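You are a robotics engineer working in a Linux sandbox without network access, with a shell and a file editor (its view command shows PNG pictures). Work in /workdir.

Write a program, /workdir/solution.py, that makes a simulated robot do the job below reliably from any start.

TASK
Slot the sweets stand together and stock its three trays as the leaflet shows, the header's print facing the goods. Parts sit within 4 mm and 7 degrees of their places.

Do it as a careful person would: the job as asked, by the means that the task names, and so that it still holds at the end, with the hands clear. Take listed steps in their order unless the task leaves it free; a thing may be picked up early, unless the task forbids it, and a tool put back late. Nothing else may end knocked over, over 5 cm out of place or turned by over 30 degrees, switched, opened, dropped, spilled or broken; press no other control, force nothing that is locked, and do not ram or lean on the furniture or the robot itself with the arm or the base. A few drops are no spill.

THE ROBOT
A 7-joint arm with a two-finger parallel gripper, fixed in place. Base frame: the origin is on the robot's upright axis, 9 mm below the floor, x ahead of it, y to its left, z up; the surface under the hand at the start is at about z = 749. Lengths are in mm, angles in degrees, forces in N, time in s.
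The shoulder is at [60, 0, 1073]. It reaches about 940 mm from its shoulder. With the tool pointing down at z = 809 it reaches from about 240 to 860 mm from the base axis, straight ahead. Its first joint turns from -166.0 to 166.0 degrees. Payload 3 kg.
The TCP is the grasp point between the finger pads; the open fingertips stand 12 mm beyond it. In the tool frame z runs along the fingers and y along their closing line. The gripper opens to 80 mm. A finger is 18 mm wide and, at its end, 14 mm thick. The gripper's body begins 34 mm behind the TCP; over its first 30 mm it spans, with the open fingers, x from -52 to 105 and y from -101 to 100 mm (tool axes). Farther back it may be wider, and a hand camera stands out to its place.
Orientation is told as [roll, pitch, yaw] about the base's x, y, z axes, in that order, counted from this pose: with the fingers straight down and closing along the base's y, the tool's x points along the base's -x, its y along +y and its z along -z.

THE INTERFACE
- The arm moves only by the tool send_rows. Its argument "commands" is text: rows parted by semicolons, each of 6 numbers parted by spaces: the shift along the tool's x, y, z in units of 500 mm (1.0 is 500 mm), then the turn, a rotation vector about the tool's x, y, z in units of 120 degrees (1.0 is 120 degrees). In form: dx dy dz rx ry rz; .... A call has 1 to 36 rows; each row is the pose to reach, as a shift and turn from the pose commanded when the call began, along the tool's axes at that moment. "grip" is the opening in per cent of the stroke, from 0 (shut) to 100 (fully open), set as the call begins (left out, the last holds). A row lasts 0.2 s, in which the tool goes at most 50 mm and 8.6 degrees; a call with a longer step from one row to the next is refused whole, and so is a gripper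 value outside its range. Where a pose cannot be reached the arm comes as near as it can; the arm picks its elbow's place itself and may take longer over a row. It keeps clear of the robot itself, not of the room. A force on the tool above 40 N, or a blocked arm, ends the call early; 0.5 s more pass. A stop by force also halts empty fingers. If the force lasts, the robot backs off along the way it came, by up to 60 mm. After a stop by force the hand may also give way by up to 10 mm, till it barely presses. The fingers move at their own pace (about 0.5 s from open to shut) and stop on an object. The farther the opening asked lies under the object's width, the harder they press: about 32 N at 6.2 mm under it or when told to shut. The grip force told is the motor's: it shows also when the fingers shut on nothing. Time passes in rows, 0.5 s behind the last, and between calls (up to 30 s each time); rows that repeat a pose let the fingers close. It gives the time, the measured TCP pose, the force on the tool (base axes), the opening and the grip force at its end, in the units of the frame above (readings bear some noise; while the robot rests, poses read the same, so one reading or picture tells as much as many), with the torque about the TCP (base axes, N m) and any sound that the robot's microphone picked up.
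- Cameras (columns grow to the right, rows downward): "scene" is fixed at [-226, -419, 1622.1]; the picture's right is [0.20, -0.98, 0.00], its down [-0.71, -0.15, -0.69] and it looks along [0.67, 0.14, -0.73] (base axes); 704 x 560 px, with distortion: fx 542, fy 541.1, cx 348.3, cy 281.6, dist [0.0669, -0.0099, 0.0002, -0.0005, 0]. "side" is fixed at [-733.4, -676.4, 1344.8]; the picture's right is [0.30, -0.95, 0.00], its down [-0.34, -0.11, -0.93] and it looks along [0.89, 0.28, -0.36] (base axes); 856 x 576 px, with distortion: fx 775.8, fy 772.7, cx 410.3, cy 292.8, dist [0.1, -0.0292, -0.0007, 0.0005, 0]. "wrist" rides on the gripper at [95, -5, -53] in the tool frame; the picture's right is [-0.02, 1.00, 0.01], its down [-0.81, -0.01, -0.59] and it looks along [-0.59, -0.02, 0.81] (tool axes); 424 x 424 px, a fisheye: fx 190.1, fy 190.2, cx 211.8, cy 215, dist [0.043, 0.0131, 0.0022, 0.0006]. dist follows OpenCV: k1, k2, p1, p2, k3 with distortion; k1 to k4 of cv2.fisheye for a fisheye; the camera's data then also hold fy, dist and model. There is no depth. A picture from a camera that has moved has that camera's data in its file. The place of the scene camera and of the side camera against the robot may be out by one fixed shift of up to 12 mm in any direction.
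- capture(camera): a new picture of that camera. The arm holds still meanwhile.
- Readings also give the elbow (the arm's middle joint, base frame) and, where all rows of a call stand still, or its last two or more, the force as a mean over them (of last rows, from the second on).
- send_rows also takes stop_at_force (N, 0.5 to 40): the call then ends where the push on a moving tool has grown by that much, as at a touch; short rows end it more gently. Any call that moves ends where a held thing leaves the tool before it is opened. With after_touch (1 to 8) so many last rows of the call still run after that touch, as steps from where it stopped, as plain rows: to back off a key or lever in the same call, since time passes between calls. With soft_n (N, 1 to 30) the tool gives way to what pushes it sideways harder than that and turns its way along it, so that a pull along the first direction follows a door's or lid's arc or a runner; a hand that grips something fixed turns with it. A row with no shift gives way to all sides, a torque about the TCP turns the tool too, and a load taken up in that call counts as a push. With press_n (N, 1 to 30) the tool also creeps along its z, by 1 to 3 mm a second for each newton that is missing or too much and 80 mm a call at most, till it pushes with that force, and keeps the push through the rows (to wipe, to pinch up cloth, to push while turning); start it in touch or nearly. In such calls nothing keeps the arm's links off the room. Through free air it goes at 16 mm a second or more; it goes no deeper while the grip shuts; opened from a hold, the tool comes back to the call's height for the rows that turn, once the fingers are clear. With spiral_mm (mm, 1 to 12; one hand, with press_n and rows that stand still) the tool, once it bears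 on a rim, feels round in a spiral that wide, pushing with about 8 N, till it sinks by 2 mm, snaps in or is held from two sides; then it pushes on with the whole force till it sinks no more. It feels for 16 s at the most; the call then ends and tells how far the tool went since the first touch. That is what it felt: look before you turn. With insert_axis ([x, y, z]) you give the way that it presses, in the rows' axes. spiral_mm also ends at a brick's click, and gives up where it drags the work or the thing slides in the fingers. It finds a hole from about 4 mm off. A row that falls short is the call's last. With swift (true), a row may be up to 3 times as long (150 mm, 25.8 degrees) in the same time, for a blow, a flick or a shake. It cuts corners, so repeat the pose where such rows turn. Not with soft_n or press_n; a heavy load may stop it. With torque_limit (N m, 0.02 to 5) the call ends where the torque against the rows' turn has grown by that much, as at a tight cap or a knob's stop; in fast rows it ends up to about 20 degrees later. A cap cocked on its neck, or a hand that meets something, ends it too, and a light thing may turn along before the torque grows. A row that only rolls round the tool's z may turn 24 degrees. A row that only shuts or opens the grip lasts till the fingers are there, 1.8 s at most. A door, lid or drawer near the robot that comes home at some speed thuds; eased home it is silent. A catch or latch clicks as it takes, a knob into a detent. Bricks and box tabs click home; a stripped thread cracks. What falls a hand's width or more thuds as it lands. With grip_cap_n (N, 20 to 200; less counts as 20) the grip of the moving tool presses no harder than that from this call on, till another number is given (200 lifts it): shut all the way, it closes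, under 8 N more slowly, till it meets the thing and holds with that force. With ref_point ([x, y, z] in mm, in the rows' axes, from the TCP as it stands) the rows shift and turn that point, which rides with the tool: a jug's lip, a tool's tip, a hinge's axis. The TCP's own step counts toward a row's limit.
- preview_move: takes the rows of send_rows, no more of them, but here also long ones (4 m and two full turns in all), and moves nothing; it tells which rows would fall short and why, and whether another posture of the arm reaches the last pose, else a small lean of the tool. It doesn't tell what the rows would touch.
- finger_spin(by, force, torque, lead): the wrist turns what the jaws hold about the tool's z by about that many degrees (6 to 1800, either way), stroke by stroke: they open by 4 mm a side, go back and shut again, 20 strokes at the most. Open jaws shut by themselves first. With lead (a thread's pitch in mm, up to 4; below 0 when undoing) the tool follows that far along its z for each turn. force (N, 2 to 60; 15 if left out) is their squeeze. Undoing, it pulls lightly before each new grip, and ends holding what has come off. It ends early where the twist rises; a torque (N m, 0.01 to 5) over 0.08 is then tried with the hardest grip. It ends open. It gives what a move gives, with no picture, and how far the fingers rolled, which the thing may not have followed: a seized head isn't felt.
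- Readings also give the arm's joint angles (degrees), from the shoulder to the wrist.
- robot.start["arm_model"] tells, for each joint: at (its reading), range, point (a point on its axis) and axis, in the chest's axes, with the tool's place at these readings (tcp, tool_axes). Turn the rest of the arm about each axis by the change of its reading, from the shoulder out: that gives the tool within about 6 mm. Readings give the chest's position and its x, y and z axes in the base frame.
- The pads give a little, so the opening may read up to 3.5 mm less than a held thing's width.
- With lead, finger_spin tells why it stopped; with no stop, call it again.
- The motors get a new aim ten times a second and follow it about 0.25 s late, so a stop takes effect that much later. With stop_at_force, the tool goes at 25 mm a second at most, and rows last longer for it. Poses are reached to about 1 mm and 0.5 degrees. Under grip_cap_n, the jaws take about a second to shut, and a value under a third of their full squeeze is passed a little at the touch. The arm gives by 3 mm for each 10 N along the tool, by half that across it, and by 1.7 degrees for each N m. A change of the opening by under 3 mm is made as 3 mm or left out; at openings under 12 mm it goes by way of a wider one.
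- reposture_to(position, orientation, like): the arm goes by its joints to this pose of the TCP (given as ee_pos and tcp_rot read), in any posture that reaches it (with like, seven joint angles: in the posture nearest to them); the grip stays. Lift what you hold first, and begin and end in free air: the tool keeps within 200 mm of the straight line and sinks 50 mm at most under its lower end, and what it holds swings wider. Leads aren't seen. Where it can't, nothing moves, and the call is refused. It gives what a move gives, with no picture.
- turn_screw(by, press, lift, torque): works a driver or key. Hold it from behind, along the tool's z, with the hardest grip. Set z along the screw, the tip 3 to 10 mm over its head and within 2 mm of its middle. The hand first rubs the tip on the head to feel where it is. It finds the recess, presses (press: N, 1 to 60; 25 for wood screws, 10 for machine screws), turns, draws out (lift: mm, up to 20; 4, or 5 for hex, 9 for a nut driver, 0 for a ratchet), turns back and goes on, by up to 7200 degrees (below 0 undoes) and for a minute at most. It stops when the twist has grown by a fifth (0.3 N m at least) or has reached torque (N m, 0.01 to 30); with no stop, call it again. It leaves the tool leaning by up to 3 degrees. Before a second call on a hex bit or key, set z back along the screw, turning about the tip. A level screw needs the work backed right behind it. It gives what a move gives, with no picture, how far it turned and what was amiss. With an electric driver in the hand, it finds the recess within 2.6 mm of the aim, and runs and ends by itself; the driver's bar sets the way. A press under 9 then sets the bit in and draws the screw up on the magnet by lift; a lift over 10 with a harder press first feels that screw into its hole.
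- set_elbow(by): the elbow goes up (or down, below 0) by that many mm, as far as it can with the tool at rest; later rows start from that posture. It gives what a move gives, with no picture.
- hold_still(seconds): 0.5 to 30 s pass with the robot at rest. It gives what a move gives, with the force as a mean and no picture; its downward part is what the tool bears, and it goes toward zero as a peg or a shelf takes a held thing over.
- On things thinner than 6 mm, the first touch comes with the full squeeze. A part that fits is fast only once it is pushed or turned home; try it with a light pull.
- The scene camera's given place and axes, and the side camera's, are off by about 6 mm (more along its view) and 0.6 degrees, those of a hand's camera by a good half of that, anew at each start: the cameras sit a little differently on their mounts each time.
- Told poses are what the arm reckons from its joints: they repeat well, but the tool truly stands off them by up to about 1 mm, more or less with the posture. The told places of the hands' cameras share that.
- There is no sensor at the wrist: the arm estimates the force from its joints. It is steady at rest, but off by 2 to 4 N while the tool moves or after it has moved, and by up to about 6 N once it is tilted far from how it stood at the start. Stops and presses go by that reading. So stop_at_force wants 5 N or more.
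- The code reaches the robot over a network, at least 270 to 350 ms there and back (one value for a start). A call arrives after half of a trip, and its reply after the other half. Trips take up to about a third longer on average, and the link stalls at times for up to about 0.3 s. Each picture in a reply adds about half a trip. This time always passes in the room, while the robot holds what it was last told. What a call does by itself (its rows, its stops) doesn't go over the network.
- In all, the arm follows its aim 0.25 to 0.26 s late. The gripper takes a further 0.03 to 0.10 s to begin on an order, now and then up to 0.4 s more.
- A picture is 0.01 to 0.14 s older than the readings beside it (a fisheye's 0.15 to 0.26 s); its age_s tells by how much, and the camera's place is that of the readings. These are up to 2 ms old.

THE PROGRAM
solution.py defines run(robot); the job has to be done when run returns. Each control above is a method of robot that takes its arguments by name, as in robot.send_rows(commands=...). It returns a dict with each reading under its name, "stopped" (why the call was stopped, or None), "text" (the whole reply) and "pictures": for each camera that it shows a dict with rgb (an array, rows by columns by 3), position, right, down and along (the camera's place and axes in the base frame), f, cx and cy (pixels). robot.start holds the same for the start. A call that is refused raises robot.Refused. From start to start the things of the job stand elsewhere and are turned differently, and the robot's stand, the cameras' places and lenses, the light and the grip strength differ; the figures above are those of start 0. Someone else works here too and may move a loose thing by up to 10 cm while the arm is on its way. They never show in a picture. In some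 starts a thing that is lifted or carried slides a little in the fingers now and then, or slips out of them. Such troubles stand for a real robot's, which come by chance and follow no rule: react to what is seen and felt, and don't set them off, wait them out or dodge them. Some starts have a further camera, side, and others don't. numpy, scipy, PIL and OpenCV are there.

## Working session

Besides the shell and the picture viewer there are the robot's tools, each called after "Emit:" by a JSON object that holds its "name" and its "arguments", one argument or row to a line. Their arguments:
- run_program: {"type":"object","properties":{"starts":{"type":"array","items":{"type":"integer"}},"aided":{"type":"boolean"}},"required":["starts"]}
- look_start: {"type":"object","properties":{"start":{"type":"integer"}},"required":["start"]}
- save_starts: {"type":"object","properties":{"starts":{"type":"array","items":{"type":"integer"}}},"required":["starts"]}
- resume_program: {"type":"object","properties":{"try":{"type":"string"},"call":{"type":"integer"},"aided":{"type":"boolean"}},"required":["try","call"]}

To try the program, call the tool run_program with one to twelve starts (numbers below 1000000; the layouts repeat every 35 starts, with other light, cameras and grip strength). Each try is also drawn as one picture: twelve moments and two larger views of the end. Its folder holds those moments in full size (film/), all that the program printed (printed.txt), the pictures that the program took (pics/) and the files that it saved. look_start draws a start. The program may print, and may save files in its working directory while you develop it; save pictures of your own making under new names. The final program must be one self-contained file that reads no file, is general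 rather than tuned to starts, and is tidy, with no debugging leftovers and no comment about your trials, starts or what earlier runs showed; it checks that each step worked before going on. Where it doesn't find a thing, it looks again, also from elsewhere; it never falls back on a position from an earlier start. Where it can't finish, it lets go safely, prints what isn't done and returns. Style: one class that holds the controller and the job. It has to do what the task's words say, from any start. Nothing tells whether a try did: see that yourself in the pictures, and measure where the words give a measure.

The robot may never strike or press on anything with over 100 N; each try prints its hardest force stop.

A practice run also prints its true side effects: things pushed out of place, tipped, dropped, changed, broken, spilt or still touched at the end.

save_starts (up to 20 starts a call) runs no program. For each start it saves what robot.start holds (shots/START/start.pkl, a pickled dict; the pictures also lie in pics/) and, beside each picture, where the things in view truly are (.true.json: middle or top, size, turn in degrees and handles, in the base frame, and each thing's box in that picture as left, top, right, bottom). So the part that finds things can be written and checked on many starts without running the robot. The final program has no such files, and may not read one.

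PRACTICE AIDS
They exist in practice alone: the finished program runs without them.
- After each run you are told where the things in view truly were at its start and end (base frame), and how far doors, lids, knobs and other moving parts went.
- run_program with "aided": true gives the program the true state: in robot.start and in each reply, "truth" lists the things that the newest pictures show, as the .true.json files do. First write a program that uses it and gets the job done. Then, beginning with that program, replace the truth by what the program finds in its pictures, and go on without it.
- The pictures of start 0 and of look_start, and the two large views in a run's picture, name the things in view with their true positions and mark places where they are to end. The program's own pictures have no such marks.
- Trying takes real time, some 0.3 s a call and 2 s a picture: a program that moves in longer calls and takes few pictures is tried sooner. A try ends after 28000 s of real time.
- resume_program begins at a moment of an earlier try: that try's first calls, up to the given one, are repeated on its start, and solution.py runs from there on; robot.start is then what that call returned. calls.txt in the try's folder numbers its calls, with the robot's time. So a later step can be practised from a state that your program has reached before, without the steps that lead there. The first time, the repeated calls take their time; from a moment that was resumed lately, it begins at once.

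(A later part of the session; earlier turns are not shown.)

```bash
cd /workdir && cat src/c_see.py
```

```text
class Setback(Exception):
    """A step that did not work out."""


class SweetsStand:
    """The controller and the job."""

    def __init__(self, robot):
        self.robot = robot
        self.reading = robot.start
        self.tool = told_pose(robot.start)
        self.mount = inv(self.tool) @ camera_pose(robot.start["pictures"]["wrist"])
        self.shoulder = np.add(robot.start["chest position"], robot.start["arm_model"]["point"][1])
        self.table = 742.0
        self.scale = 0.96
        self.mount_error = {name: np.eye(4) for name in robot.start["pictures"]}
        scene = robot.start["pictures"]["scene"]
        eye, along = np.array(scene["position"]), np.array(scene["along"])
        self.middle = eye + along * (self.table - eye[2]) / along[2]
        self.parts = []
        self.base = self.rack = self.leaflet = self.stock = self.area = self.rack_place = None
        self.steps, self.moved_aside, self.thwarted = [], [], []
        self.passed_over = 0
        self.held = self.grip = self.task = None

    # ---------------------------------------------------------------------------------- seeing

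    def note_tool(self, pose):
        if self.held:
            self.held.pose = pose @ inv(self.tool) @ self.held.pose
        self.tool = pose

    def sized(self, pose):
        """The map from the drawing's sizes in a part's frame to the base frame."""
        return pose @ np.diag([self.scale] * 3 + [1])

    def centre(self, part):
        return carried(self.sized(part.pose), part.shape.size * Z / 2)

    def offset(self, x=0.0, y=0.0, z=0.0):
        """A shift by lengths of the drawing."""
        return shift(*self.scale * np.array([x, y, z]))

    def scaled(self, pose):
        """A pose whose shift is given in lengths of the drawing."""
        return shift(*(self.scale - 1) * pose[:3, 3]) @ pose

    def look(self, camera="wrist"):
        """A new picture, with its camera's pose and the pixels that show the room."""
        lens = self.robot.capture(camera=camera)["pictures"][camera]
        rgb = np.asarray(lens["rgb"], np.float32)
        told = camera_pose(lens)
        if camera == "wrist":
            self.note_tool(told @ inv(self.mount))
        rows, columns = np.indices(rgb.shape[:2])
        ring = np.hypot(columns - lens["cx"], rows - lens["cy"]).astype(int)
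        light = np.bincount(ring.ravel(), rgb.mean(2).ravel()) / np.bincount(ring.ravel()).clip(1)
        clear = np.pad((ring < np.flatnonzero(light > 15).max() - 4)[3:-3, 3:-3], 3)
        return Record(camera=camera, lens=lens, told=told, rgb=cv2.GaussianBlur(rgb, (0, 0), 0.6),
                      clear=clear.astype(np.uint8), tool=self.tool, opening=self.reading["width"])

    def eye(self, view):
        return view.told @ self.mount_error[view.camera]

    def pixels(self, view, points):
        return project(view.lens, carried(inv(self.eye(view)), points))

    def in_sight(self, view, points, parts):
        """Which of the points the picture shows, past the hand and the given parts."""
        eye = self.eye(view)[:3, 3]
        pixels = self.pixels(view, points).round().astype(int)
        columns, rows = pixels.clip(0, np.array(view.clear.shape[::-1]) - 1).T
        seen = view.clear[rows, columns] > 0
        bodies = [(view.tool, hand_boxes(view.opening)[:10] + [[-2], [2]])]
        for pose, boxes in bodies + [(self.sized(part.pose), part.shape.boxes) for part in parts]:
            back = inv(pose)
            local, origin = carried(back, points[seen]), carried(back, eye)
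            hidden = blocked([(boxes[:, 0].min(0), boxes[:, 1].max(0))], local, origin)
            hidden[hidden] = blocked(boxes, local[hidden], origin)
            seen[seen] = ~hidden
        return seen

    def edges(self, view, part, others):
        """The points on a part's edges that a picture shows, and the edges' directions."""
        points, ways, size = part.shape.points, part.shape.ways, part.shape.size
        pose = self.sized(part.pose)
        if part.shape.round:
            eye = carried(inv(pose), self.eye(view)[:3, 3])
            spread = np.degrees(np.arccos(min(1, size[0] / 2 / norm(eye[:2]))))
            line = np.linspace([size[0] / 2, 0, 2], [size[0] / 2, 0, size[2] - 2], 36)
            sides = [carried(turn(Z * (heading(eye) + a)), line) for a in (spread, -spread)]
            points, ways = np.vstack([points] + sides), np.vstack([ways, np.tile(Z, (72, 1))])
        points = carried(pose, points)
        seen = self.in_sight(view, points, others)
        return points[seen], ways[seen] @ part.pose[:3, :3].T

    def match(self, view, points, ways, reach):
        """For points on edges: how far off the picture's nearest edge is, in pixels, how much
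        that counts, and how the pixel moves across the edge when the point moves."""
        pixels = self.pixels(view, points)
        slopes = np.stack([self.pixels(view, points + 0.01 * e) - pixels for e in np.eye(3)], -1) * 100
        along = np.einsum("nij,nj->ni", slopes, ways)
        length = norm(along, axis=1) + 1e-9
        along /= length[:, None]
        across = along[:, ::-1] * [1, -1]
        steps = np.arange(-reach - 1, reach + 1.1, 0.5)
        line = pixels[:, None] + steps[:, None] * across[:, None]
        profile = sum(sample(view.rgb, line + k * along[:, None], cv2.INTER_CUBIC) for k in (-1, 0, 1)) / 3
        contrast = norm(profile[:, 2:] - profile[:, :-2], axis=2)
        contrast *= np.sqrt(100 / (profile.mean((1, 2)) + 15))[:, None]
        before, at, after, steps = contrast[:, :-2], contrast[:, 1:-1], contrast[:, 2:], steps[2:-2]
        merit = (at >= before) * (at > after) * np.sqrt((at - 2).clip(0)) * np.exp(-(steps / reach) ** 2)
        best = np.arange(len(points)), merit.argmax(1)
        before, at, after = before[best], at[best], after[best]
        miss = steps[best[1]] + (0.25 * (after - before) / (2 * at - before - after).clip(1e-6)).clip(-1, 1)
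        share = length.clip(0, 1)
        a, b = cKDTree(pixels).query_pairs(3, output_type="ndarray").T
        gap = abs(((pixels[a] - pixels[b]) * across[a]).sum(1))
        crowded = (gap > 0.4) & (gap < 2.5) & (abs((across[a] * across[b]).sum(1)) > 0.7)
        share[np.r_[a[crowded], b[crowded]]] *= 0.15
        return Record(miss=miss, share=share, sure=((at - 3) / 5).clip(0, 1) * (merit[best] > 0),
                      slope=np.einsum("ni,nij->nj", across, slopes))

    def fit(self, groups, views, spread, reaches=(8, 5, 3, 2, 2), pivot=None, rig=(0,) * 8):
        """Moves each rigid group of parts till its edges lie on those of the pictures.

        spread tells how far a group may be off along and about the axes of the pivot, which is its
        first part unless given. rig tells the same of the camera's mount, then of the kit's size
        and of the table's height. Gives for each group the share of its edges that was found."""
        moved = [part for group in groups for part in group]
        scene = moved + [part for part in self.parts if part not in moved]
        spreads = np.r_[rig, np.tile(spread, len(groups))]
        gone = np.zeros(len(spreads))
        for reach in reaches:
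            pivots = [levelled(group[0].pose) if pivot is None else pivot for group in groups]
            rows, matches, owners = [], [], []
            for view, (number, group) in itertools.product(views, enumerate(groups)):
                points, ways = map(np.vstack, zip(*[self.edges(view, p, scene) for p in group]))
                if len(points) < 6:
                    continue
                found = self.match(view, points, ways, reach)
                row = np.zeros((len(points), len(spreads)))
                for first, sign, frame in ((0, -1, self.eye(view)), (8 + 6 * number, 1, pivots[number])):
                    lever = np.radians(np.cross(points - frame[:3, 3], found.slope))
                    row[:, first:first + 6] = sign * np.hstack([found.slope @ frame[:3, :3], lever @ frame[:3, :3]])
                row[:, 6] = (found.slope * (points - pivots[number][:3, 3])).sum(1)
                row[:, 7] = found.slope[:, 2]
                rows.append(row * spreads)
                matches.append([found.miss, found.share, found.sure])
                owners.append(np.full(len(points), number))
            if not rows:
                return np.zeros(len(groups))
            rows, (miss, share, sure) = np.vstack(rows), np.hstack(matches)
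            left = miss
            for width in (0.6, 0.4, 0.25, 0.2):
                weighted = rows.T * share * sure / (1 + (left / (width * reach)) ** 2)
                step = np.linalg.solve(weighted @ rows + np.eye(len(gone)), weighted @ miss - gone)
                left = miss - rows @ step
            gone += step
            step *= spreads
            self.mount_error[views[0].camera] = self.mount_error[views[0].camera] @ motion(step[:6])
            self.scale *= 1 + step[6]
            self.table += step[7]
            for group, frame, six in zip(groups, pivots, step[8:].reshape(-1, 6)):
                change = shift(z=step[7]) @ about(frame, motion(six))
                for part in group:
                    part.pose = change @ shift(*step[6] * (part.pose - frame)[:3, 3]) @ part.pose
        owners = np.concatenate(owners)
        hits = np.bincount(owners, share * sure * (abs(left) < 1), len(groups))
        return hits / (np.bincount(owners, share, len(groups)) + 3)

    def refit(self, group, views, spread):
        """Fits a group anew. Long edges fit anywhere along their length, so shifts that way are tried too."""
        poses, size = [part.pose for part in group], group[0].shape.size[:2]
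        best = None
        for slip in (0, 5, -5, 10, -10, 15, -15) if size.max() > 100 else (0,):
            set_poses(group, [shift(*slip * poses[0][:3, size.argmax()]) @ pose for pose in poses])
            quality = self.fit([group], views, spread, NEAR)[0] - 0.05 * bool(slip)
            if best is None or quality > best[0]:
                best = quality, [part.pose for part in group]
            if best[0] > 0.92:
                break
        set_poses(group, best[1])
        return best[0]

    def plan_view(self, views, grid, height):
        """The pictures laid on a level plane: their tints, their weights and the edges' directions."""
        points = grid + Z * (self.table + height * self.scale)
        coarse = points[::3, ::3]
        screens = [part for part in self.parts if part.shape in (LEAFLET, HEADER)]
        tints, weights, edges = [], [], 0
        for view in views:
            rgb = sample(view.rgb, self.pixels(view, points))
            seen = self.in_sight(view, coarse.reshape(-1, 3), screens).reshape(coarse.shape[:2])
            rays = self.eye(view)[:3, 3] - coarse
            weight = cv2.erode(seen.astype(np.uint8), None) * (
                view.lens["f"] ** 2 * rays[..., 2] / norm(rays, axis=2) ** 3).clip(0, 1) ** 1.5
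            weight = cv2.resize(weight.astype(np.float32), rgb.shape[1::-1])
            slope = cv2.Sobel(rgb, -1, 1, 0) + 1j * cv2.Sobel(rgb, -1, 0, 1)
            edges = edges + weight * (slope ** 2).sum(2) / ((abs(slope) ** 2).sum(2) + 35 * (rgb.mean(2) + 15))
            tints.append(tint(rgb))
            weights.append(weight)
        total = sum(weights) + 1e-4
        return Record(tints=np.array(tints), weights=np.array(weights) / total, edges=edges / total)

    def search(self, views, centre, radius, wanted, cell=3.0, count=4):
        """The likeliest poses on the table for each wanted thing, the best first, with a score.

        A wanted thing has edge points with their directions, level patches of known colour and the
        headings to be tried."""
        line = np.arange(-radius, radius, cell)
        grid = np.stack(np.meshgrid(centre[0] + line, centre[1] + line, [0]), -1)[:, :, 0]
        plans = {}

        def plan(height):
            if height not in plans:
                plans[height] = self.plan_view(views, grid, height)
            return plans[height]

        def gather(image, points, weights, yaw):
            cells = carried(turn(Z * yaw), points)[:, :2] * self.scale / cell
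            half = int(abs(cells).max()) + 2
            kernel = np.zeros((2 * half + 1,) * 2, np.float32)
            for corner in itertools.product((0, 1), repeat=2):
                near = np.floor(cells).astype(int) + corner
                np.add.at(kernel, tuple(near.T[::-1] + half), weights * (1 - abs(cells - near)).prod(1))
            return cv2.filter2D(image, -1, kernel, borderType=cv2.BORDER_CONSTANT)

        results = []
        for thing in wanted:
            heights = thing.points[:, 2].round()
            alike = [(plan(h).weights * likeness(plan(h).tints, colour)).sum(0)
                     for points, colour in thing.patches for h in [points[0, 2].round()]]
            best, best_yaw = np.zeros((2,) + grid.shape[:2], np.float32)
            for yaw in thing.yaws:
                ways = ((thing.ways @ [1, 1j, 0]) * np.exp(1j * np.radians(yaw + 90))) ** 2 / len(heights)
                score = sum(gather(half(plan(h).edges).astype(np.float32), thing.points[heights == h],
                                   half(ways[heights == h]), yaw)
                            for h in np.unique(heights) for half in (np.real, np.imag))
                for image, (points, _) in zip(alike, thing.patches):
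                    score *= gather(image, points, 1 / len(points), yaw)
                best_yaw[score > best] = yaw
                best = np.maximum(best, score)
            for part in self.parts:
                best[norm(grid[..., :2] - part.pose[:2, 3], axis=2) < 20 * (part.name in GOODS)] = 0
            found = []
            for _ in range(count):
                row, column = np.unravel_index(best.argmax(), best.shape)
                pose = shift(*grid[row, column] + Z * self.table) @ turn(Z * best_yaw[row, column])
                found.append((float(best[row, column]), pose))
                cv2.circle(best, (int(column), int(row)), int(22 / cell), 0, -1)
            results.append(found)
        return results

    def unknown_edges(self, views, place, radius=260, cell=1.7):
        """Points round a place at which most of the pictures show the same edge, though no known
        thing is there. A pixel counts only for the best point along its ray."""
        line = np.arange(-radius, radius, cell)
        grid = np.stack(np.meshgrid(place[0] + line, place[1] + line, [self.table]), -1)[:, :, 0]
        found = []
        for height in range(0, 250, 2):
            total = 0
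            for view in views:
                rgb = sample(view.rgb, self.pixels(view, grid + height * Z))
                slope = np.dstack([cv2.Sobel(rgb, -1, 1, 0), cv2.Sobel(rgb, -1, 0, 1)])
                total += slope / np.sqrt(cv2.dilate((slope ** 2).sum(2), None) + 25 * (rgb.mean(2) + 15))[..., None]
            votes = norm(total, axis=2) / len(views)
            found.append(np.dstack([grid + height * Z, votes])[votes > 0.55])
        points, votes = np.vstack(found)[:, :3], np.vstack(found)[:, 3]
        wins = 0
        for view in views:
            columns, rows = self.pixels(view, points).round().astype(int).clip(0, len(view.rgb) - 1).T
            best = np.zeros(view.clear.shape)
            np.maximum.at(best, (rows, columns), votes)
            wins += (votes > cv2.dilate(best, None)[rows, columns] - 0.03) & self.in_sight(view, points, [])
        points = points[(wins > len(views) / 2) & (points[:, 2] > self.table + 3)]
        for part in self.parts:
            points = points[depth_in(part.shape.boxes, carried(inv(self.sized(part.pose)), points)) < -5]
        return points[::len(points) // 20000 + 1]

    def lay_on(self, model, cloud):
        """Poses that lay the upper edges of a model on a cloud of points: for each side up, the
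        best few of many random ones, each improved by random steps."""
        random, cell, middle = np.random.default_rng(0), 3, model.size * Z / 2
        corner = cloud.min(0) - 30
        cells = ((cloud - corner) / cell).astype(int)
        empty = np.ones(cells.max(0) + 10, bool)
        empty[tuple(cells.T)] = False
        distance = distance_transform_edt(empty, cell)
        body = shape([block(0, 0, *model.size[:2], 0, model.size[2])]) if model.round else model

        def turns(guesses):
            return Rotation.from_euler("xyz", guesses[:, 3:], degrees=True).as_matrix()

        def nearness(guesses, points, reach):
            places = points @ turns(guesses).transpose(0, 2, 1) + guesses[:, None, :3]
            gaps = distance[tuple(((places - corner) / cell).astype(int).clip(0, cells.max(0) + 9).T)]
            return (1 / (1 + (gaps / reach) ** 2)).mean(0)

        for side in map(turn, [0 * X, 90 * X, 180 * X, -90 * X, 90 * Y, -90 * Y]):
            upper = body.points[depth_in(body.boxes, body.points + side[2, :3]) < -0.5]
            upper = upper[~blocked(body.boxes, upper, 1e4 * side[2, :3])]
            points = carried(side, random.choice(upper, 80) - middle) * self.scale
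            guesses = random.normal(size=(20000, 6)) * [0, 0, 0, 15, 15, 360]
            guesses[:, :3] = random.choice(cloud, 20000) - np.einsum("nij,nj->ni", turns(guesses), random.choice(points, 20000))
            for count, reach in [(600, 10), (200, 5), (40, 3)]:
                guesses = guesses[np.argsort(-nearness(guesses, points, reach))[:count]]
                for _ in range(50):
                    moved = guesses + random.normal(size=guesses.shape) * random.uniform(0, reach, (count, 1))
                    better = nearness(moved, points, reach) > nearness(guesses, points, reach)
                    guesses[better] = moved[better]
            for _ in range(3):
                if len(guesses):
                    best = guesses[[nearness(guesses, points, 3).argmax()]]
                    guesses = guesses[norm((guesses - best)[:, :3], axis=1) > 15]
                    pose = shift(*best[0, :3])
                    pose[:3, :3] = turns(best)[0]
                    yield pose @ side @ self.offset(*-middle)

    @staticmethod
    def outline(model, colour, level=0):
        """What to search for to find a thing by its top, when it stands so high over the table."""
        top = (model.points[:, 2] > model.size[2] - 0.1) & (abs(model.ways[:, 2]) < 0.1)
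        step = 180 if model.round else np.clip(600 / model.size[:2].max(), 2.5, 12)
        return Record(points=model.points[top] + level * Z, ways=model.ways[top],
                      patches=[(top_face(model) + level * Z, colour)], yaws=np.arange(0, 180, step))
```

```bash
cd /workdir && cat src/d_move.py
```

```text
    # ---------------------------------------------------------------------------------- moving

    def stance(self, pose):
        """A tool pose as the arm sees it: radius, bearing, height, two leans and the twist."""
        way = pose[:3, 3] - self.shoulder
        local = turn(-heading(way) * Z) @ pose @ FINGERS_DOWN
        lean = tilt(local[:3, 2])
        twist = wrapped(heading((turn(-lean) @ local)[:3, 0]) - MID_TWIST) + MID_TWIST
        return np.array([norm(way[:2]), heading(way), way[2], lean[0], lean[1], twist])

    def present_stance(self):
        """The tool's stance, with the twist counted the way round that the wrist has gone."""
        stance = self.stance(self.tool)
        stance[5] -= 360 * round((stance[5] + self.reading["joint angles"][6]) / 360)
        return stance

    def posed(self, stance):
        radius, bearing, height, sideways, inward, twist = stance
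        return (shift(*self.shoulder) @ turn(bearing * Z) @ shift(radius, 0, height)
                @ turn([sideways, inward, 0]) @ turn(twist * Z) @ FINGERS_DOWN)

    def arm(self, pose):
        """Where the top of the hand, the wrist and the elbow are at a tool pose."""
        top = carried(pose, -HAND_LENGTH * Z)
        across = np.cross(pose[:3, 2], np.cross(pose[:3, 2], top - self.shoulder))
        wrist = top + WRIST_OFFSET * across / norm(across)
        way = wrist - self.shoulder
        span = norm(way)
        bend = np.arccos(np.clip((UPPER_ARM ** 2 + span ** 2 - FOREARM ** 2) / (2 * UPPER_ARM * span), -1, 1))
        up = Z - way * way[2] / span ** 2
        return top, wrist, self.shoulder + UPPER_ARM * (np.cos(bend) * way / span + np.sin(bend) * up / norm(up))

    def strain(self, pose):
        """A cost that grows as a tool pose nears the arm's limits, and is endless beyond them."""
        _, wrist, elbow = self.arm(pose)
        _, bearing, _, sideways, inward, twist = self.stance(pose)
        span = norm(wrist - self.shoulder)
        ahead, _, up = carried(turn(-bearing * Z), wrist - elbow)
        bend = np.degrees(np.arctan2(ahead, -up)) - FOREARM_KINK + inward
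        swing = np.degrees(np.arctan2(abs(sideways), max(abs(bend), 12)))
        wound = swing + abs(twist - MID_TWIST)
        slack = min(SPAN[1] - span, span - SPAN[0], bend - LEAST_BEND - 0.6 * abs(sideways),
                    TWIST - max(0, span - 600) / 6 - wound)
        if slack <= 0:
            return np.inf
        return 25 / (slack + 5) + swing / 15 + abs(twist) / 200 + max(0, wound - EASY_TWIST) / 4 + 6 * (bend < 5)

    def within_reach(self, stance):
        """The stance, moved in or out as far as it takes for the arm to span it."""
        stance = np.array(stance, float)
        for _ in range(3):
            span = norm(self.arm(self.posed(stance))[1] - self.shoulder)
            stance[0] += np.clip(span, *SPAN) - span
        return stance

    def relief(self, margin, without=None, floor=0):
        """A map of how high things stand over the table, each of them widened by a margin."""
        columns = []
        for part in self.parts:
            if part is not without:
                corners = carried(self.sized(part.pose), box_corners(part.shape.boxes))
                columns += [corners.reshape(-1, 3)] if part.shape.round else list(corners)
        heights = np.zeros((2 * ROOM, 2 * ROOM), np.float32)
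        for corners in sorted(columns, key=lambda corners: corners[:, 2].max()):
            outline = cv2.convexHull(((corners[:, :2] + ROOM) * 16).astype(np.int32))
            height = corners[:, 2].max() - self.table
            cv2.fillConvexPoly(heights, outline, height, shift=4)
            cv2.polylines(heights, [outline], True, height, 2 * margin - 1, shift=4)
        return Record(heights=heights, margin=margin, floor=floor)

    def overlap(self, relief, points):
        """How far the points have to rise to be clear of everything by the map's margin."""
        columns, rows = (points[:, :2] + ROOM + 0.5).astype(int).clip(0, 2 * ROOM - 1).T
        return (relief.heights[rows, columns].clip(relief.floor) - points[:, 2]).max() + self.table + relief.margin

    def bulk(self, pose, opening):
        """Points on the hand and the forearm at a tool pose."""
        top, wrist, elbow = self.arm(pose)
        forearm, left = np.linspace(wrist, elbow, 9)[:5], np.cross(Z, wrist - self.shoulder)
        links = np.vstack([top, forearm, forearm + FOREARM_BULGE * left / norm(left)])
        return np.vstack([carried(pose, hand_skin(round(opening))), (links[:, None] + LINK).reshape(-1, 3)])

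    def stepped(self, goal, point=(0, 0, 0), weights=np.eye(2), give=0.3):
        """The motors go by whole millimetres along the base's axes and by TURN_STEP about them.
        Gives the pose on that grid which takes a point of the tool nearest to where the goal has it."""
        angles = amount(goal @ inv(self.tool))[3:]
        options = []
        for turns in itertools.product((-1, 0, 1), repeat=3):
            turned = ((angles / TURN_STEP).round() + turns) * TURN_STEP
            pose = about(shift(*self.tool[:3, 3]), turn(turned)) @ self.tool
            way = carried(goal, point) - carried(pose, point)
            for steps in way.round() + list(itertools.product((-1, 0, 1), (-1, 0, 1), [0])):
                options.append((norm(np.r_[weights @ (steps - way)[:2], (turned - angles) / give]), shift(*steps) @ pose))
        return min(options, key=lambda option: option[0])[1]

    def note(self, reading):
        """Takes in what the robot tells after a move."""
        self.reading = reading
        self.note_tool(told_pose(reading))
        if self.held and (reading["width"] < 1.5 or "left the tool" in reading["text"]):
            part, self.held = self.held, None
            self.parts.remove(part)
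            raise Setback(f"the {part.name} slipped out")

    def send(self, poses, **options):
        """Takes the tool through the poses. Tells whether it got to the end."""
        for first in range(0, len(poses), 30):
            rows = [amount(inv(self.tool) @ pose) / ROW_UNITS for pose in poses[first:first + 30]]
            self.note(self.robot.send_rows(
                commands="; ".join(" ".join(f"{v:.6f}" for v in row) for row in rows), **options))
            if self.reading["stopped"] or "out of reach" in self.reading["text"]:
                return False
        return True

    def slide(self, *goals, step=20, **options):
        """Takes the tool to the goals in straight lines."""
        poses = [self.tool]
        for goal in goals:
            start = poses[-1]
            way = amount(inv(start) @ goal)
            count = int(max(norm(way[:3]) / step, norm(way[3:]) / min(step, 7.5))) + 1
            poses += [start @ motion(way * (k + 1) / count) for k in range(count)]
        return self.send(poses[1:] + poses[-1:], **options)

    def set_fingers(self, opening, **options):
        self.send([self.tool] * 5, grip=min(100.0, 100 * opening / STROKE), **options)

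    def route(self, goal):
        """Poses straight up and over everything in the way, and those slowly down to a goal.
        Goods may have been moved, so the route is above their height everywhere."""
        relief = self.relief(TRAVEL_MARGIN, self.held, GOODS_HEIGHT)
        load = np.zeros((0, 3))
        if self.held:
            load = carried(inv(self.tool) @ self.sized(self.held.pose), skin(self.held.shape.boxes, 8))
        start, end = self.present_stance(), self.stance(goal)
        way = end - start
        length = norm([way[0], np.radians(way[1]) * max(start[0], end[0]), way[2]])
        path = np.linspace(start, end, int(max(length / 30, (abs(way[1] + way[5]) + norm(way[3:5])) / 6)) + 2)
        for stance in path:
            for _ in range(2):
                stance[:] = self.within_reach(stance)
                pose = self.posed(stance)
                points = np.vstack([self.bulk(pose, self.reading["width"]), carried(pose, load)])
                stance[2] += max(0, self.overlap(relief, points))
        path[:, 2] = arch(path[:, 2])
        rise, fall = [np.linspace(low, [*low[:2], high[2], *low[3:]], int(abs(high[2] - low[2]) / step) + 2)
                      for low, high, step in ((start, path[0], 40), (end, path[-1], 12))]
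        over, down = [[self.posed(self.within_reach(stance)) for stance in stances]
                      for stances in ([*rise[1:-1], *path], fall[-2:0:-1])]
        return over, down + [goal]

    def travel(self, goal):
        """Takes the tool to a goal. The elbow drifts aside as the arm works, so it is set right at times."""
        if not self.held and abs(self.reading["joint angles"][2]) > 60:
            self.unwind()
        for _ in range(3):
            over, down = self.route(goal)
            if self.slide(*over, step=45):
                if norm(self.reading["elbow"] - self.arm(self.tool)[2]) > 90:
                    self.note(self.robot.set_elbow(by=150))
                if self.slide(*down, step=45):
                    return
            if self.reading["stopped"]:
                break
            self.unwind()
        raise Setback("the arm did not get where it should")

    def rest_pose(self, twist=0.0):
        return self.posed([500, self.stance(self.tool)[1], self.table + 480 - self.shoulder[2], 0, 0, twist])

    def unwind(self):
        """Gives the arm its plain posture back, high above the table. If the wrist is at its limits,
        the arm is raised from the shoulder."""
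        stance = self.present_stance()
        over, down = self.route(self.rest_pose(stance[5] / 2))
        self.slide(*over, *down)
        if self.tool[2, 3] < self.table + 360:
            if self.reading["stopped"]:
                raise Setback("the arm is stuck")
            raised = about(shift(*self.shoulder) @ turn(stance[1] * Z), turn(-25 * Y)) @ self.tool
            self.reposture(raised, self.reading["joint angles"])
        self.reposture(self.rest_pose(), [stance[1], 0, 0, 105, 0, 75, 0])

    def reposture(self, pose, joints):
        angles = Rotation.from_matrix((pose @ FINGERS_DOWN)[:3, :3]).as_euler("xyz", degrees=True)
        self.note(self.robot.reposture_to(position=pose[:3, 3].tolist(), orientation=angles.tolist(),
                                          like=[float(angle) for angle in joints]))

    def vantage(self, target, distance, twist=0.0, sideways=0.0, inward=0.0):
        """A free tool pose from which the hand's camera looks at a point."""
        pose = self.posed([0, heading(target - self.shoulder), 0, sideways, inward, twist])
        pose = shift(*target - carried(pose, CAMERA + distance * SIGHT)) @ pose
        relief = self.relief(2 * TRAVEL_MARGIN, self.held, GOODS_HEIGHT)
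        for _ in range(2):
            pose = self.posed(self.within_reach(self.stance(pose)))
            pose = shift(z=max(0, self.overlap(relief, self.bulk(pose, STROKE)))) @ pose
        return pose

    def look_from(self, pose):
        self.travel(pose)
        return self.look()
```

```bash
cd /workdir && cat src/e_find.py
```

```text
    # --------------------------------------------------------------------------------- finding

    def sweep(self, radius=500, twist=0):
        """Pictures of the whole table, which lies round the middle of the scene camera's view."""
        bearing = heading(self.middle - self.shoulder)
        side = 1 if self.stance(self.tool)[1] < bearing else -1
        height = self.table + 370 - self.shoulder[2]
        return [self.look_from(self.posed([radius, bearing + side * aside, height, 0, 0, twist]))
                for aside in (-55, -33, -11, 11, 33, 55)]

    def survey(self):
        """Finds every thing of the job, with more pictures from elsewhere for those that are missed."""
        self.set_fingers(STROKE)
        views = self.sweep()
        self.parts = []
        sweeps = [(620, 60), (420, -60)]
        for what, find in [("base", self.find_base), ("leaflet", self.find_leaflet),
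                           ("base's front", self.measure_base), ("rack", self.find_rack),
                           ("trays and goods", self.find_loose), ("order of the goods", self.read_leaflet)]:
            while not find(views):
                if not sweeps:
                    raise Setback(f"cannot make out the {what}")
                views += self.sweep(*sweeps.pop(0))
        self.area = Delaunay([part.pose[:2, 3] for part in self.parts])
        self.list_steps()

    def find_base(self, views):
        found, = self.search(views, self.middle, 480, [self.outline(BASE, COLOURS["base"])], cell=6)
        self.base = new_part("base", found[0][1])
        self.base.seat = np.eye(4)
        return self.fit([[self.base]], views, (20, 20, 0, 0, 0, 5), WIDE, rig=RIG)[0] > 0.5

    def find_leaflet(self, views):
        """Finds the sheet by its lower edge. Its size is its own, and is kept in its pose."""
        scale, tries = self.scale, []
        for size in SHEET_SIZES / scale:
            width = SHEET_WIDTH * size
            ends = np.vstack([patch(10, side * (width / 2 + 25), 12, 14, 0) for side in (1, -1)])
            wanted = Record(points=np.linspace(-Y, Y, 200) * width / 2, ways=np.tile(Y, (200, 1)),
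                            yaws=np.arange(0, 360, 2.5), patches=[
                                (patch(10, 0, 12, width - 30, 0), COLOURS["paper"]),
                                (patch(-14, 0, 12, width, 0), COLOURS["table"]), (ends, COLOURS["table"])])
            for _, pose in self.search(views, self.base.pose[:3, 3], 850, [wanted], cell=5, count=6)[0]:
                self.scale = scale * size
                sheet = new_part("leaflet", pose @ turn(-SHEET_SLOPE * Y))
                quality, = self.fit([[sheet]], views, (15, 15, 15, 2, 4, 2), WIDE, rig=(0,) * 6 + (0.04, 0))
                sheet.pose[:3, :3] *= self.scale / scale
                self.scale = scale
                tries.append((quality, sheet))
        quality, self.leaflet = max(tries, key=lambda one: one[0])
        print("   sheet", round(quality, 2))
        if quality > 0.65:
            self.parts.append(self.leaflet)
        return quality > 0.65

    def measure_base(self, views):
        """Looks at the base from all sides, which calibrates the camera and shows the front's red strip."""
        views += [self.look_from(self.vantage(self.base.pose[:3, 3], *how)) for how in [
            (300, 180), (300, 90), (340, 0, 25), (340, 0, 0, -25), (340, 0, -25), (300, -90)]]
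        quality, = self.fit([[self.base]], views, (20, 20, 0, 0, 0, 5), WIDE, rig=RIG)
        strip = np.linspace([-100.5, -100, 9], [-100.5, 100, 9], 20)
        front, back = [self.shows(views, self.base, carried(turn(a * Z), strip), "print") for a in (0, 180)]
        if back > front:
            self.base.pose = self.base.pose @ turn(180 * Z)
        if quality > 0.6:
            self.parts.append(self.base)
        return quality > 0.6

    def colours(self, views, part, points):
        """The tints of those points of a part that the pictures show."""
        points = carried(self.sized(part.pose), points)
        return np.vstack([tint(sample(view.rgb, self.pixels(view, points[None]))[0])[
            self.in_sight(view, points, [part] + self.parts)] for view in views])

    def shows(self, views, part, points, colour):
        """How much the points of a part look like a colour, from 0 to 1."""
        alike = likeness(self.colours(views, part, points), COLOURS[colour])
        return alike.sum() / (len(alike) + 1)

    def nearest(self, views, pose, count=6):
        """The pictures that show a place best."""
        place = pose[None, :3, 3]
        return sorted(views, key=lambda view: (not self.in_sight(view, place, [])[0],
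                                               norm(self.eye(view)[:3, 3] - place)))[:count]

    def find_rack(self, views):
        """Finds the header by its top edge and tries the ways in which the boards can stand beside it."""
        wanted = self.outline(HEADER, COLOURS["wood"], RACK_FLOOR)
        wanted.patches = [(patch(0, 0, 2, 260, 85), COLOURS["wood"])]
        tries = []
        for _, pose in self.search(views, self.base.pose[:3, 3], 650, [wanted], count=6)[0]:
            near = self.nearest(views, pose)
            for side, way in itertools.product((0, 180), repeat=2):
                rack = pose @ turn(side * Z) @ self.offset(-RACK_PITCH)
                slots = [rack @ self.offset(x * RACK_PITCH, 0, RACK_FLOOR) for x in (1, 0, -1)]
                group = [new_part("rack", rack), new_part("header", slots[0])]
                group += [new_part("side board", slot @ turn((90 + way) * Z)) for slot in slots[1:]]
                tries.append((self.fit([group], near, (10, 15, 0, 0, 0, 3), (8, 5, 3, 2))[0], group, near))
        _, group, near = max(tries, key=lambda one: one[0])
        qualities = self.fit([[part] for part in group], near, (3, 3, 0, 0, 0, 0.5), (4, 3, 2, 2))
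        if qualities.min() < 0.3:
            return False
        self.parts += group
        self.rack, self.rack_place = group[0], group[0].pose
        self.faced(group[1], views)
        return True

    def print_side(self, views, header):
        """Above 0 if the print is on the header's front as it is posed, below 0 if on its back."""
        face = carried(shift(-2.3, 0, 60) @ turn(90 * Y), patch(0, 0, 50, 220, 0))
        front, back = [self.shows(views, header, points, "print") - self.shows(views, header, points, "wood")
                       for points in (face, face * [-1, 1, 1])]
        print("   print", round(front, 2), round(back, 2))
        return front - back

    def faced(self, part, views):
        """The part; if it is the header, posed so that the print is on its front."""
        if part.shape is HEADER and self.print_side(views, part) < 0:
            part.pose = part.pose @ turn(180 * Z)
        return part

    def missing(self, names):
        return Counter(names) - Counter(part.name for part in self.parts)

    def find_loose(self, views, centre=None, radius=700):
        """Finds the trays and goods on the table that are not known: first those that stand, then
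        those that lie. Tells whether all are known now."""
        for lying, least in [(False, 0.8), (True, 0.62)]:
            ways = [(name, np.eye(4), SHAPES[name]) for name in self.missing(LOOSE)]
            ways += [(name, *fall) for name in self.missing(GOODS) if lying for fall in falls(SHAPES[name])]
            wanted = [self.outline(body, COLOURS[name], -SHAPES[name].round * pose[2, 3]) for name, pose, body in ways]
            tries = []
            for (name, pose, _), found in zip(ways, self.search(views, self.middle if centre is None else centre, radius, wanted)):
                for score, spot in found:
                    if score > 0.1:
                        part = new_part(name, spot @ self.scaled(pose))
                        tries.append((score, self.settle(part, self.nearest(views, spot)), part))
            self.admit([(score * quality ** 2, part) for score, quality, part in tries if quality > least])
        return not self.missing(LOOSE)

    def find_fallen(self, views, place):
        """Finds things that are not known, however they lie, in pictures from all round a place."""
        cloud, tries = self.unknown_edges(views, place), []
        for name in self.missing(SLOTTED + LOOSE) if len(cloud) else ():
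            points = cloud
            if name in LOOSE:
                alike = [sample(cv2.dilate(likeness(tint(view.rgb), COLOURS[name]), None, iterations=2),
                                self.pixels(view, cloud[None]))[0] for view in views]
                points = cloud[np.mean(alike, 0) > 0.3]
            for pose in self.lay_on(SHAPES[name], points) if len(points) > 20 else ():
                part = new_part(name, pose)
                quality, = self.fit([[part]], views, (8,) * 6, (4, 3, 2, 2), shift(*self.centre(part)))
                lowest = carried(self.sized(part.pose), part.shape.points)[:, 2].min()
                if (quality > 0.8 and lowest > self.table - 4 and not (name in GOODS and part.pose[2, 2] < -0.9)
                        and len(self.showing([part], views, len(part.shape.points) / 2)) > 2):
                    tries.append((quality, self.faced(part, views)))
        print("   fallen", [(part.name, round(quality, 2)) for quality, part in tries])
        self.admit(tries)

    def admit(self, tries):
        """Takes the best of the rated parts as found, as far as they are missing and their place is free."""
        for _, part in sorted(tries, key=lambda one: -one[0]):
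            if self.missing(SLOTTED + LOOSE)[part.name] and not any(
                    norm(self.centre(part) - self.centre(other)) < 15
                    or self.clash(part, other, 4) or self.clash(other, part, 4) for other in self.parts):
                self.parts.append(part)
                if part.name in GOODS and not upright(part.pose):
                    self.find_top(part)

    def fit_seated(self, part, views):
        """Fits a part within the play of its seat, in which a board can lean either way."""
        home, fits = part.pose, []
        for lean in (0, 2, -2) if part.shape is BOARD else (0,):
            part.pose = home @ turn(lean * X)
            fits.append((self.fit([[part]], views, HANDLING[part.shape].play, NEAR)[0] - 0.03 * bool(lean), part.pose))
        quality, part.pose = max(fits, key=lambda one: one[0])
        return quality

    def fit_askew(self, part, views):
        """Fits a part as if it had not gone all the way into its place. Gives the best quality and pose."""
        how, home, fits = HANDLING[part.shape], part.pose, []
        rim = how.gates[-1].rim
        for lift, angles in [(rim / 2, how.askew), (rim / 2, -how.askew), (rim, 0 * X)]:
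            part.pose = home @ motion([0, 0, lift, *angles])
            fits.append((self.refit([part], views, (2,) * 6), part.pose))
        part.pose = home
        return max(fits, key=lambda one: one[0])

    def find_slotted(self, views):
        """Looks in all slots for the boards and the header that are not known."""
        for name in self.missing(SLOTTED).elements():
            poses = [self.rack.pose @ self.offset(x * RACK_PITCH, 0, RACK_FLOOR) @ turn((a + 90 * (name != "header")) * Z)
                     for x in (1, 0, -1) for a in (0, 180)]
            tries = []
            for pose in poses + [self.base.pose @ seat for other, seat in self.open_frame() if other == name]:
                part, near = new_part(name, pose), self.nearest(views, pose, 3)
                askew = self.fit_askew(part, near)[1]
                for start, spread, bonus in [(pose, HANDLING[part.shape].rest, 0.1), (askew, (2,) * 6, 0)]:
                    part = new_part(name, start)
                    self.refit([part], near, spread)
                    quality, = self.fit([[part]], near, spread)
                    if quality > 0.7 and not any(self.clash(part, other, -8) for other in self.parts if other.name in SLOTTED):
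                        tries.append((quality + bonus, part))
            print("   slotted", [round(one[0], 2) for one in tries])
            if tries:
                self.parts.append(self.faced(max(tries, key=lambda one: one[0])[1], views))

    def settle(self, part, views):
        """Fits a thing that the search has turned up. What has fallen over may lean on something."""
        quality, = self.fit([[part]], views, (8, 8, 0, 0, 0, 8), (3, 2, 2))
        if not upright(part.pose):
            flat = quality, part.pose
            leaning = self.fit([[part]], views, (8,) * 6)[0] - 0.1, part.pose
            quality, part.pose = max(flat, leaning, key=lambda one: one[0])
        return quality

    def find_top(self, part):
        """Looks at lying goods from both sides to tell by their print which end is their top."""
        depth, width, height = part.shape.size
        views = [self.look_from(self.vantage(self.centre(part), 220, *how)) for how in [(0, 0, 20), (80, 20), (-80, -20)]]
        self.fit([[part]], views, (2,) * 6, NEAR)
        band = np.linspace([depth / 2 + 0.3, -width / 4, 0], [depth / 2 + 0.3, width / 4, 0], 9) * [1, not part.shape.round, 1]
        band = np.vstack([carried(turn(a * Z), band) for a in HANDLING[part.shape].twins])
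        marked, plain = [norm(self.colours(views, part, band + share * height * Z) - tint(COLOURS[part.name]), axis=1)
                         for share in (MARKS[part.name], 1 - MARKS[part.name])]
        print("   top", marked.mean().round(2), plain.mean().round(2), len(marked))
        if len(marked) and len(plain) and marked.mean() < plain.mean():
            part.pose = part.pose @ self.offset(z=height) @ turn(180 * X)

    def clash(self, part, other, depth):
        """Whether a part would be in another one by more than a depth."""
        points = carried(inv(self.sized(other.pose)) @ self.sized(part.pose),
                         np.vstack([skin(part.shape.boxes, 12), part.shape.boxes.mean(1)]))
        return depth_in(other.shape.boxes, points).max() > depth

    def read_leaflet(self, views):
        """Reads off the leaflet's view from above which goods go into which pocket."""
        panel = carried(self.sized(self.leaflet.pose), PANEL)
        view = self.look_from(self.vantage(panel, 230, inward=-15))
        self.fit([[self.leaflet]], [view], (6, 6, 6, 1, 2, 1), WIDE)

        def printed(points):
            return sample(view.rgb, self.pixels(view, carried(self.sized(self.leaflet.pose), points)))

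        paper = np.median(printed(PANEL + patch(0, 65, 60, 6, 0)[None])[0], axis=0)
        spot = patch(0, 0, 4, 8, 0)
        readings = []
        for slip in itertools.product(range(-9, 10), range(-9, 10), [0]):
            stock, worst = [], 0
            for tier in TIERS:
                spots = PANEL + slip + PANEL_SCALE * np.array([[[tier.x, y, 0]] for y in tier.pockets]) + spot
                seen = tint(printed(spots) * 255 / paper)
                unlike = norm(seen[:, None] - tint([[COLOURS[name]] for name in tier.stock]), axis=3).mean(2)
                pockets, goods = linear_sum_assignment(unlike)
                stock.append([tier.stock[k] for k in goods])
                worst += unlike[pockets, goods].mean() / len(TIERS)
            readings.append((worst, stock))
        worst, self.stock = min(readings)
        return worst < 0.3

    def stand(self):
        return [part for part in self.parts if part.seat is not None]

    def group_of(self, part):
        """The part with all that moves with it; what stands on the table comes first."""
        racked = [self.rack] + [p for p in self.parts if p.name in SLOTTED and p.seat is None
                                and upright(p.pose) and norm((p.pose - self.rack.pose)[:3, 3]) < 45]
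        return next((group for group in (self.stand(), racked) if part in group), [part])

    def showing(self, group, views, least):
        """The pictures that should show more than so many edge points of a group."""
        return [view for view in views if sum(len(self.edges(view, part, self.parts)[0]) for part in group) > least]

    def strays(self, views, place, radius):
        """Fits the things round a place anew, and gives the groups that the pictures show to have gone.
        A small error of height counts for much from close by, so a poor fit is tried again with that free."""
        gone = []
        for part in self.parts:
            group = self.group_of(part)
            if part in (self.leaflet, self.held, *group[1:]) or norm(part.pose[:2, 3] - place[:2]) > radius:
                continue
            poses = [p.pose for p in group]
            near = self.nearest(self.showing(group, views, sum(len(p.shape.points) for p in group) / 4), part.pose)
            if near and self.refit(group, near, ON_TABLE) < 0.5:
                set_poses(group, poses)
                if self.fit([group], near, (1, 1, 3, 0, 0, 1), NEAR)[0] < 0.7:
                    gone.append(group)
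                set_poses(group, poses)
        return gone

    def follow(self, group, views):
        """Finds the stand or the rack again after it has been moved."""
        back = inv(self.sized(group[0].pose))
        points = np.vstack([carried(back @ self.sized(p.pose), p.shape.points) for p in group])
        ways = np.vstack([p.shape.ways @ (inv(group[0].pose) @ p.pose)[:3, :3].T for p in group])
        level = (abs(ways[:, 2]) < 0.1) & (points[:, 2] > 10)
        points[:, 2] = (points[:, 2] / 3).round() * 3
        wanted = Record(points=points[level], ways=ways[level], patches=[],
                        yaws=heading(group[0].pose[:3, 0]) + np.arange(-60, 61, 2.5))
        seats = [inv(group[0].pose) @ part.pose for part in group]
        tries = []
        for _, pose in self.search(views, group[0].pose[:3, 3], 300, [wanted], count=6)[0]:
            copy = [new_part(part.name, pose @ seat) for part, seat in zip(group, seats)]
            known, self.parts = self.parts, [part for part in self.parts if part not in group]
            quality, = self.fit([copy], views, ON_TABLE)
            tries.append((quality * bool(self.showing(copy, views, len(points) / 6)), copy))
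            self.parts = known
        quality, copy = max(tries, key=lambda one: one[0])
        if quality > 0.5:
            set_poses(group, [part.pose for part in copy])
            if group[0] is self.rack:
                self.rack_place = self.rack.pose
        return quality > 0.5

    def take_stock(self, place):
        """Looks round a place, then farther afield, till every thing is known again."""
        place = np.array([*place[:2], self.table])
        views = [self.look_from(self.vantage(place, 320, twist)) for twist in (90, 0, -70)]
        for sweep, spot in [(None, place), ((500, 0), self.base.pose[:3, 3]), ((620, 60), self.rack.pose[:3, 3])]:
            views += self.sweep(*sweep) if sweep else []
            gone = self.strays(views, place, np.inf if sweep else 250)
            self.parts = [part for part in self.parts if [part] not in gone or part in (self.base, self.rack)]
            followed = [self.follow(group, self.nearest(views, group[0].pose))
                        for group in gone if group[0] in self.parts]
            for part in self.group_of(self.rack):
                self.refit([part], self.nearest(views, part.pose), ON_TABLE if part is self.rack else HANDLING[part.shape].rest)
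            self.find_slotted(views)
            self.find_loose(views, *(self.middle, 700) if sweep else (place, 300))
            if self.missing(LOOSE + SLOTTED) and not self.held:
                self.set_fingers(STROKE)
                ring = [self.look_from(self.vantage(spot, 400, twist)) for twist in range(-95, 181, 55)]
                self.find_fallen(ring, spot)
                views += ring
            if all(followed) and not self.missing(LOOSE + SLOTTED):
                return
```

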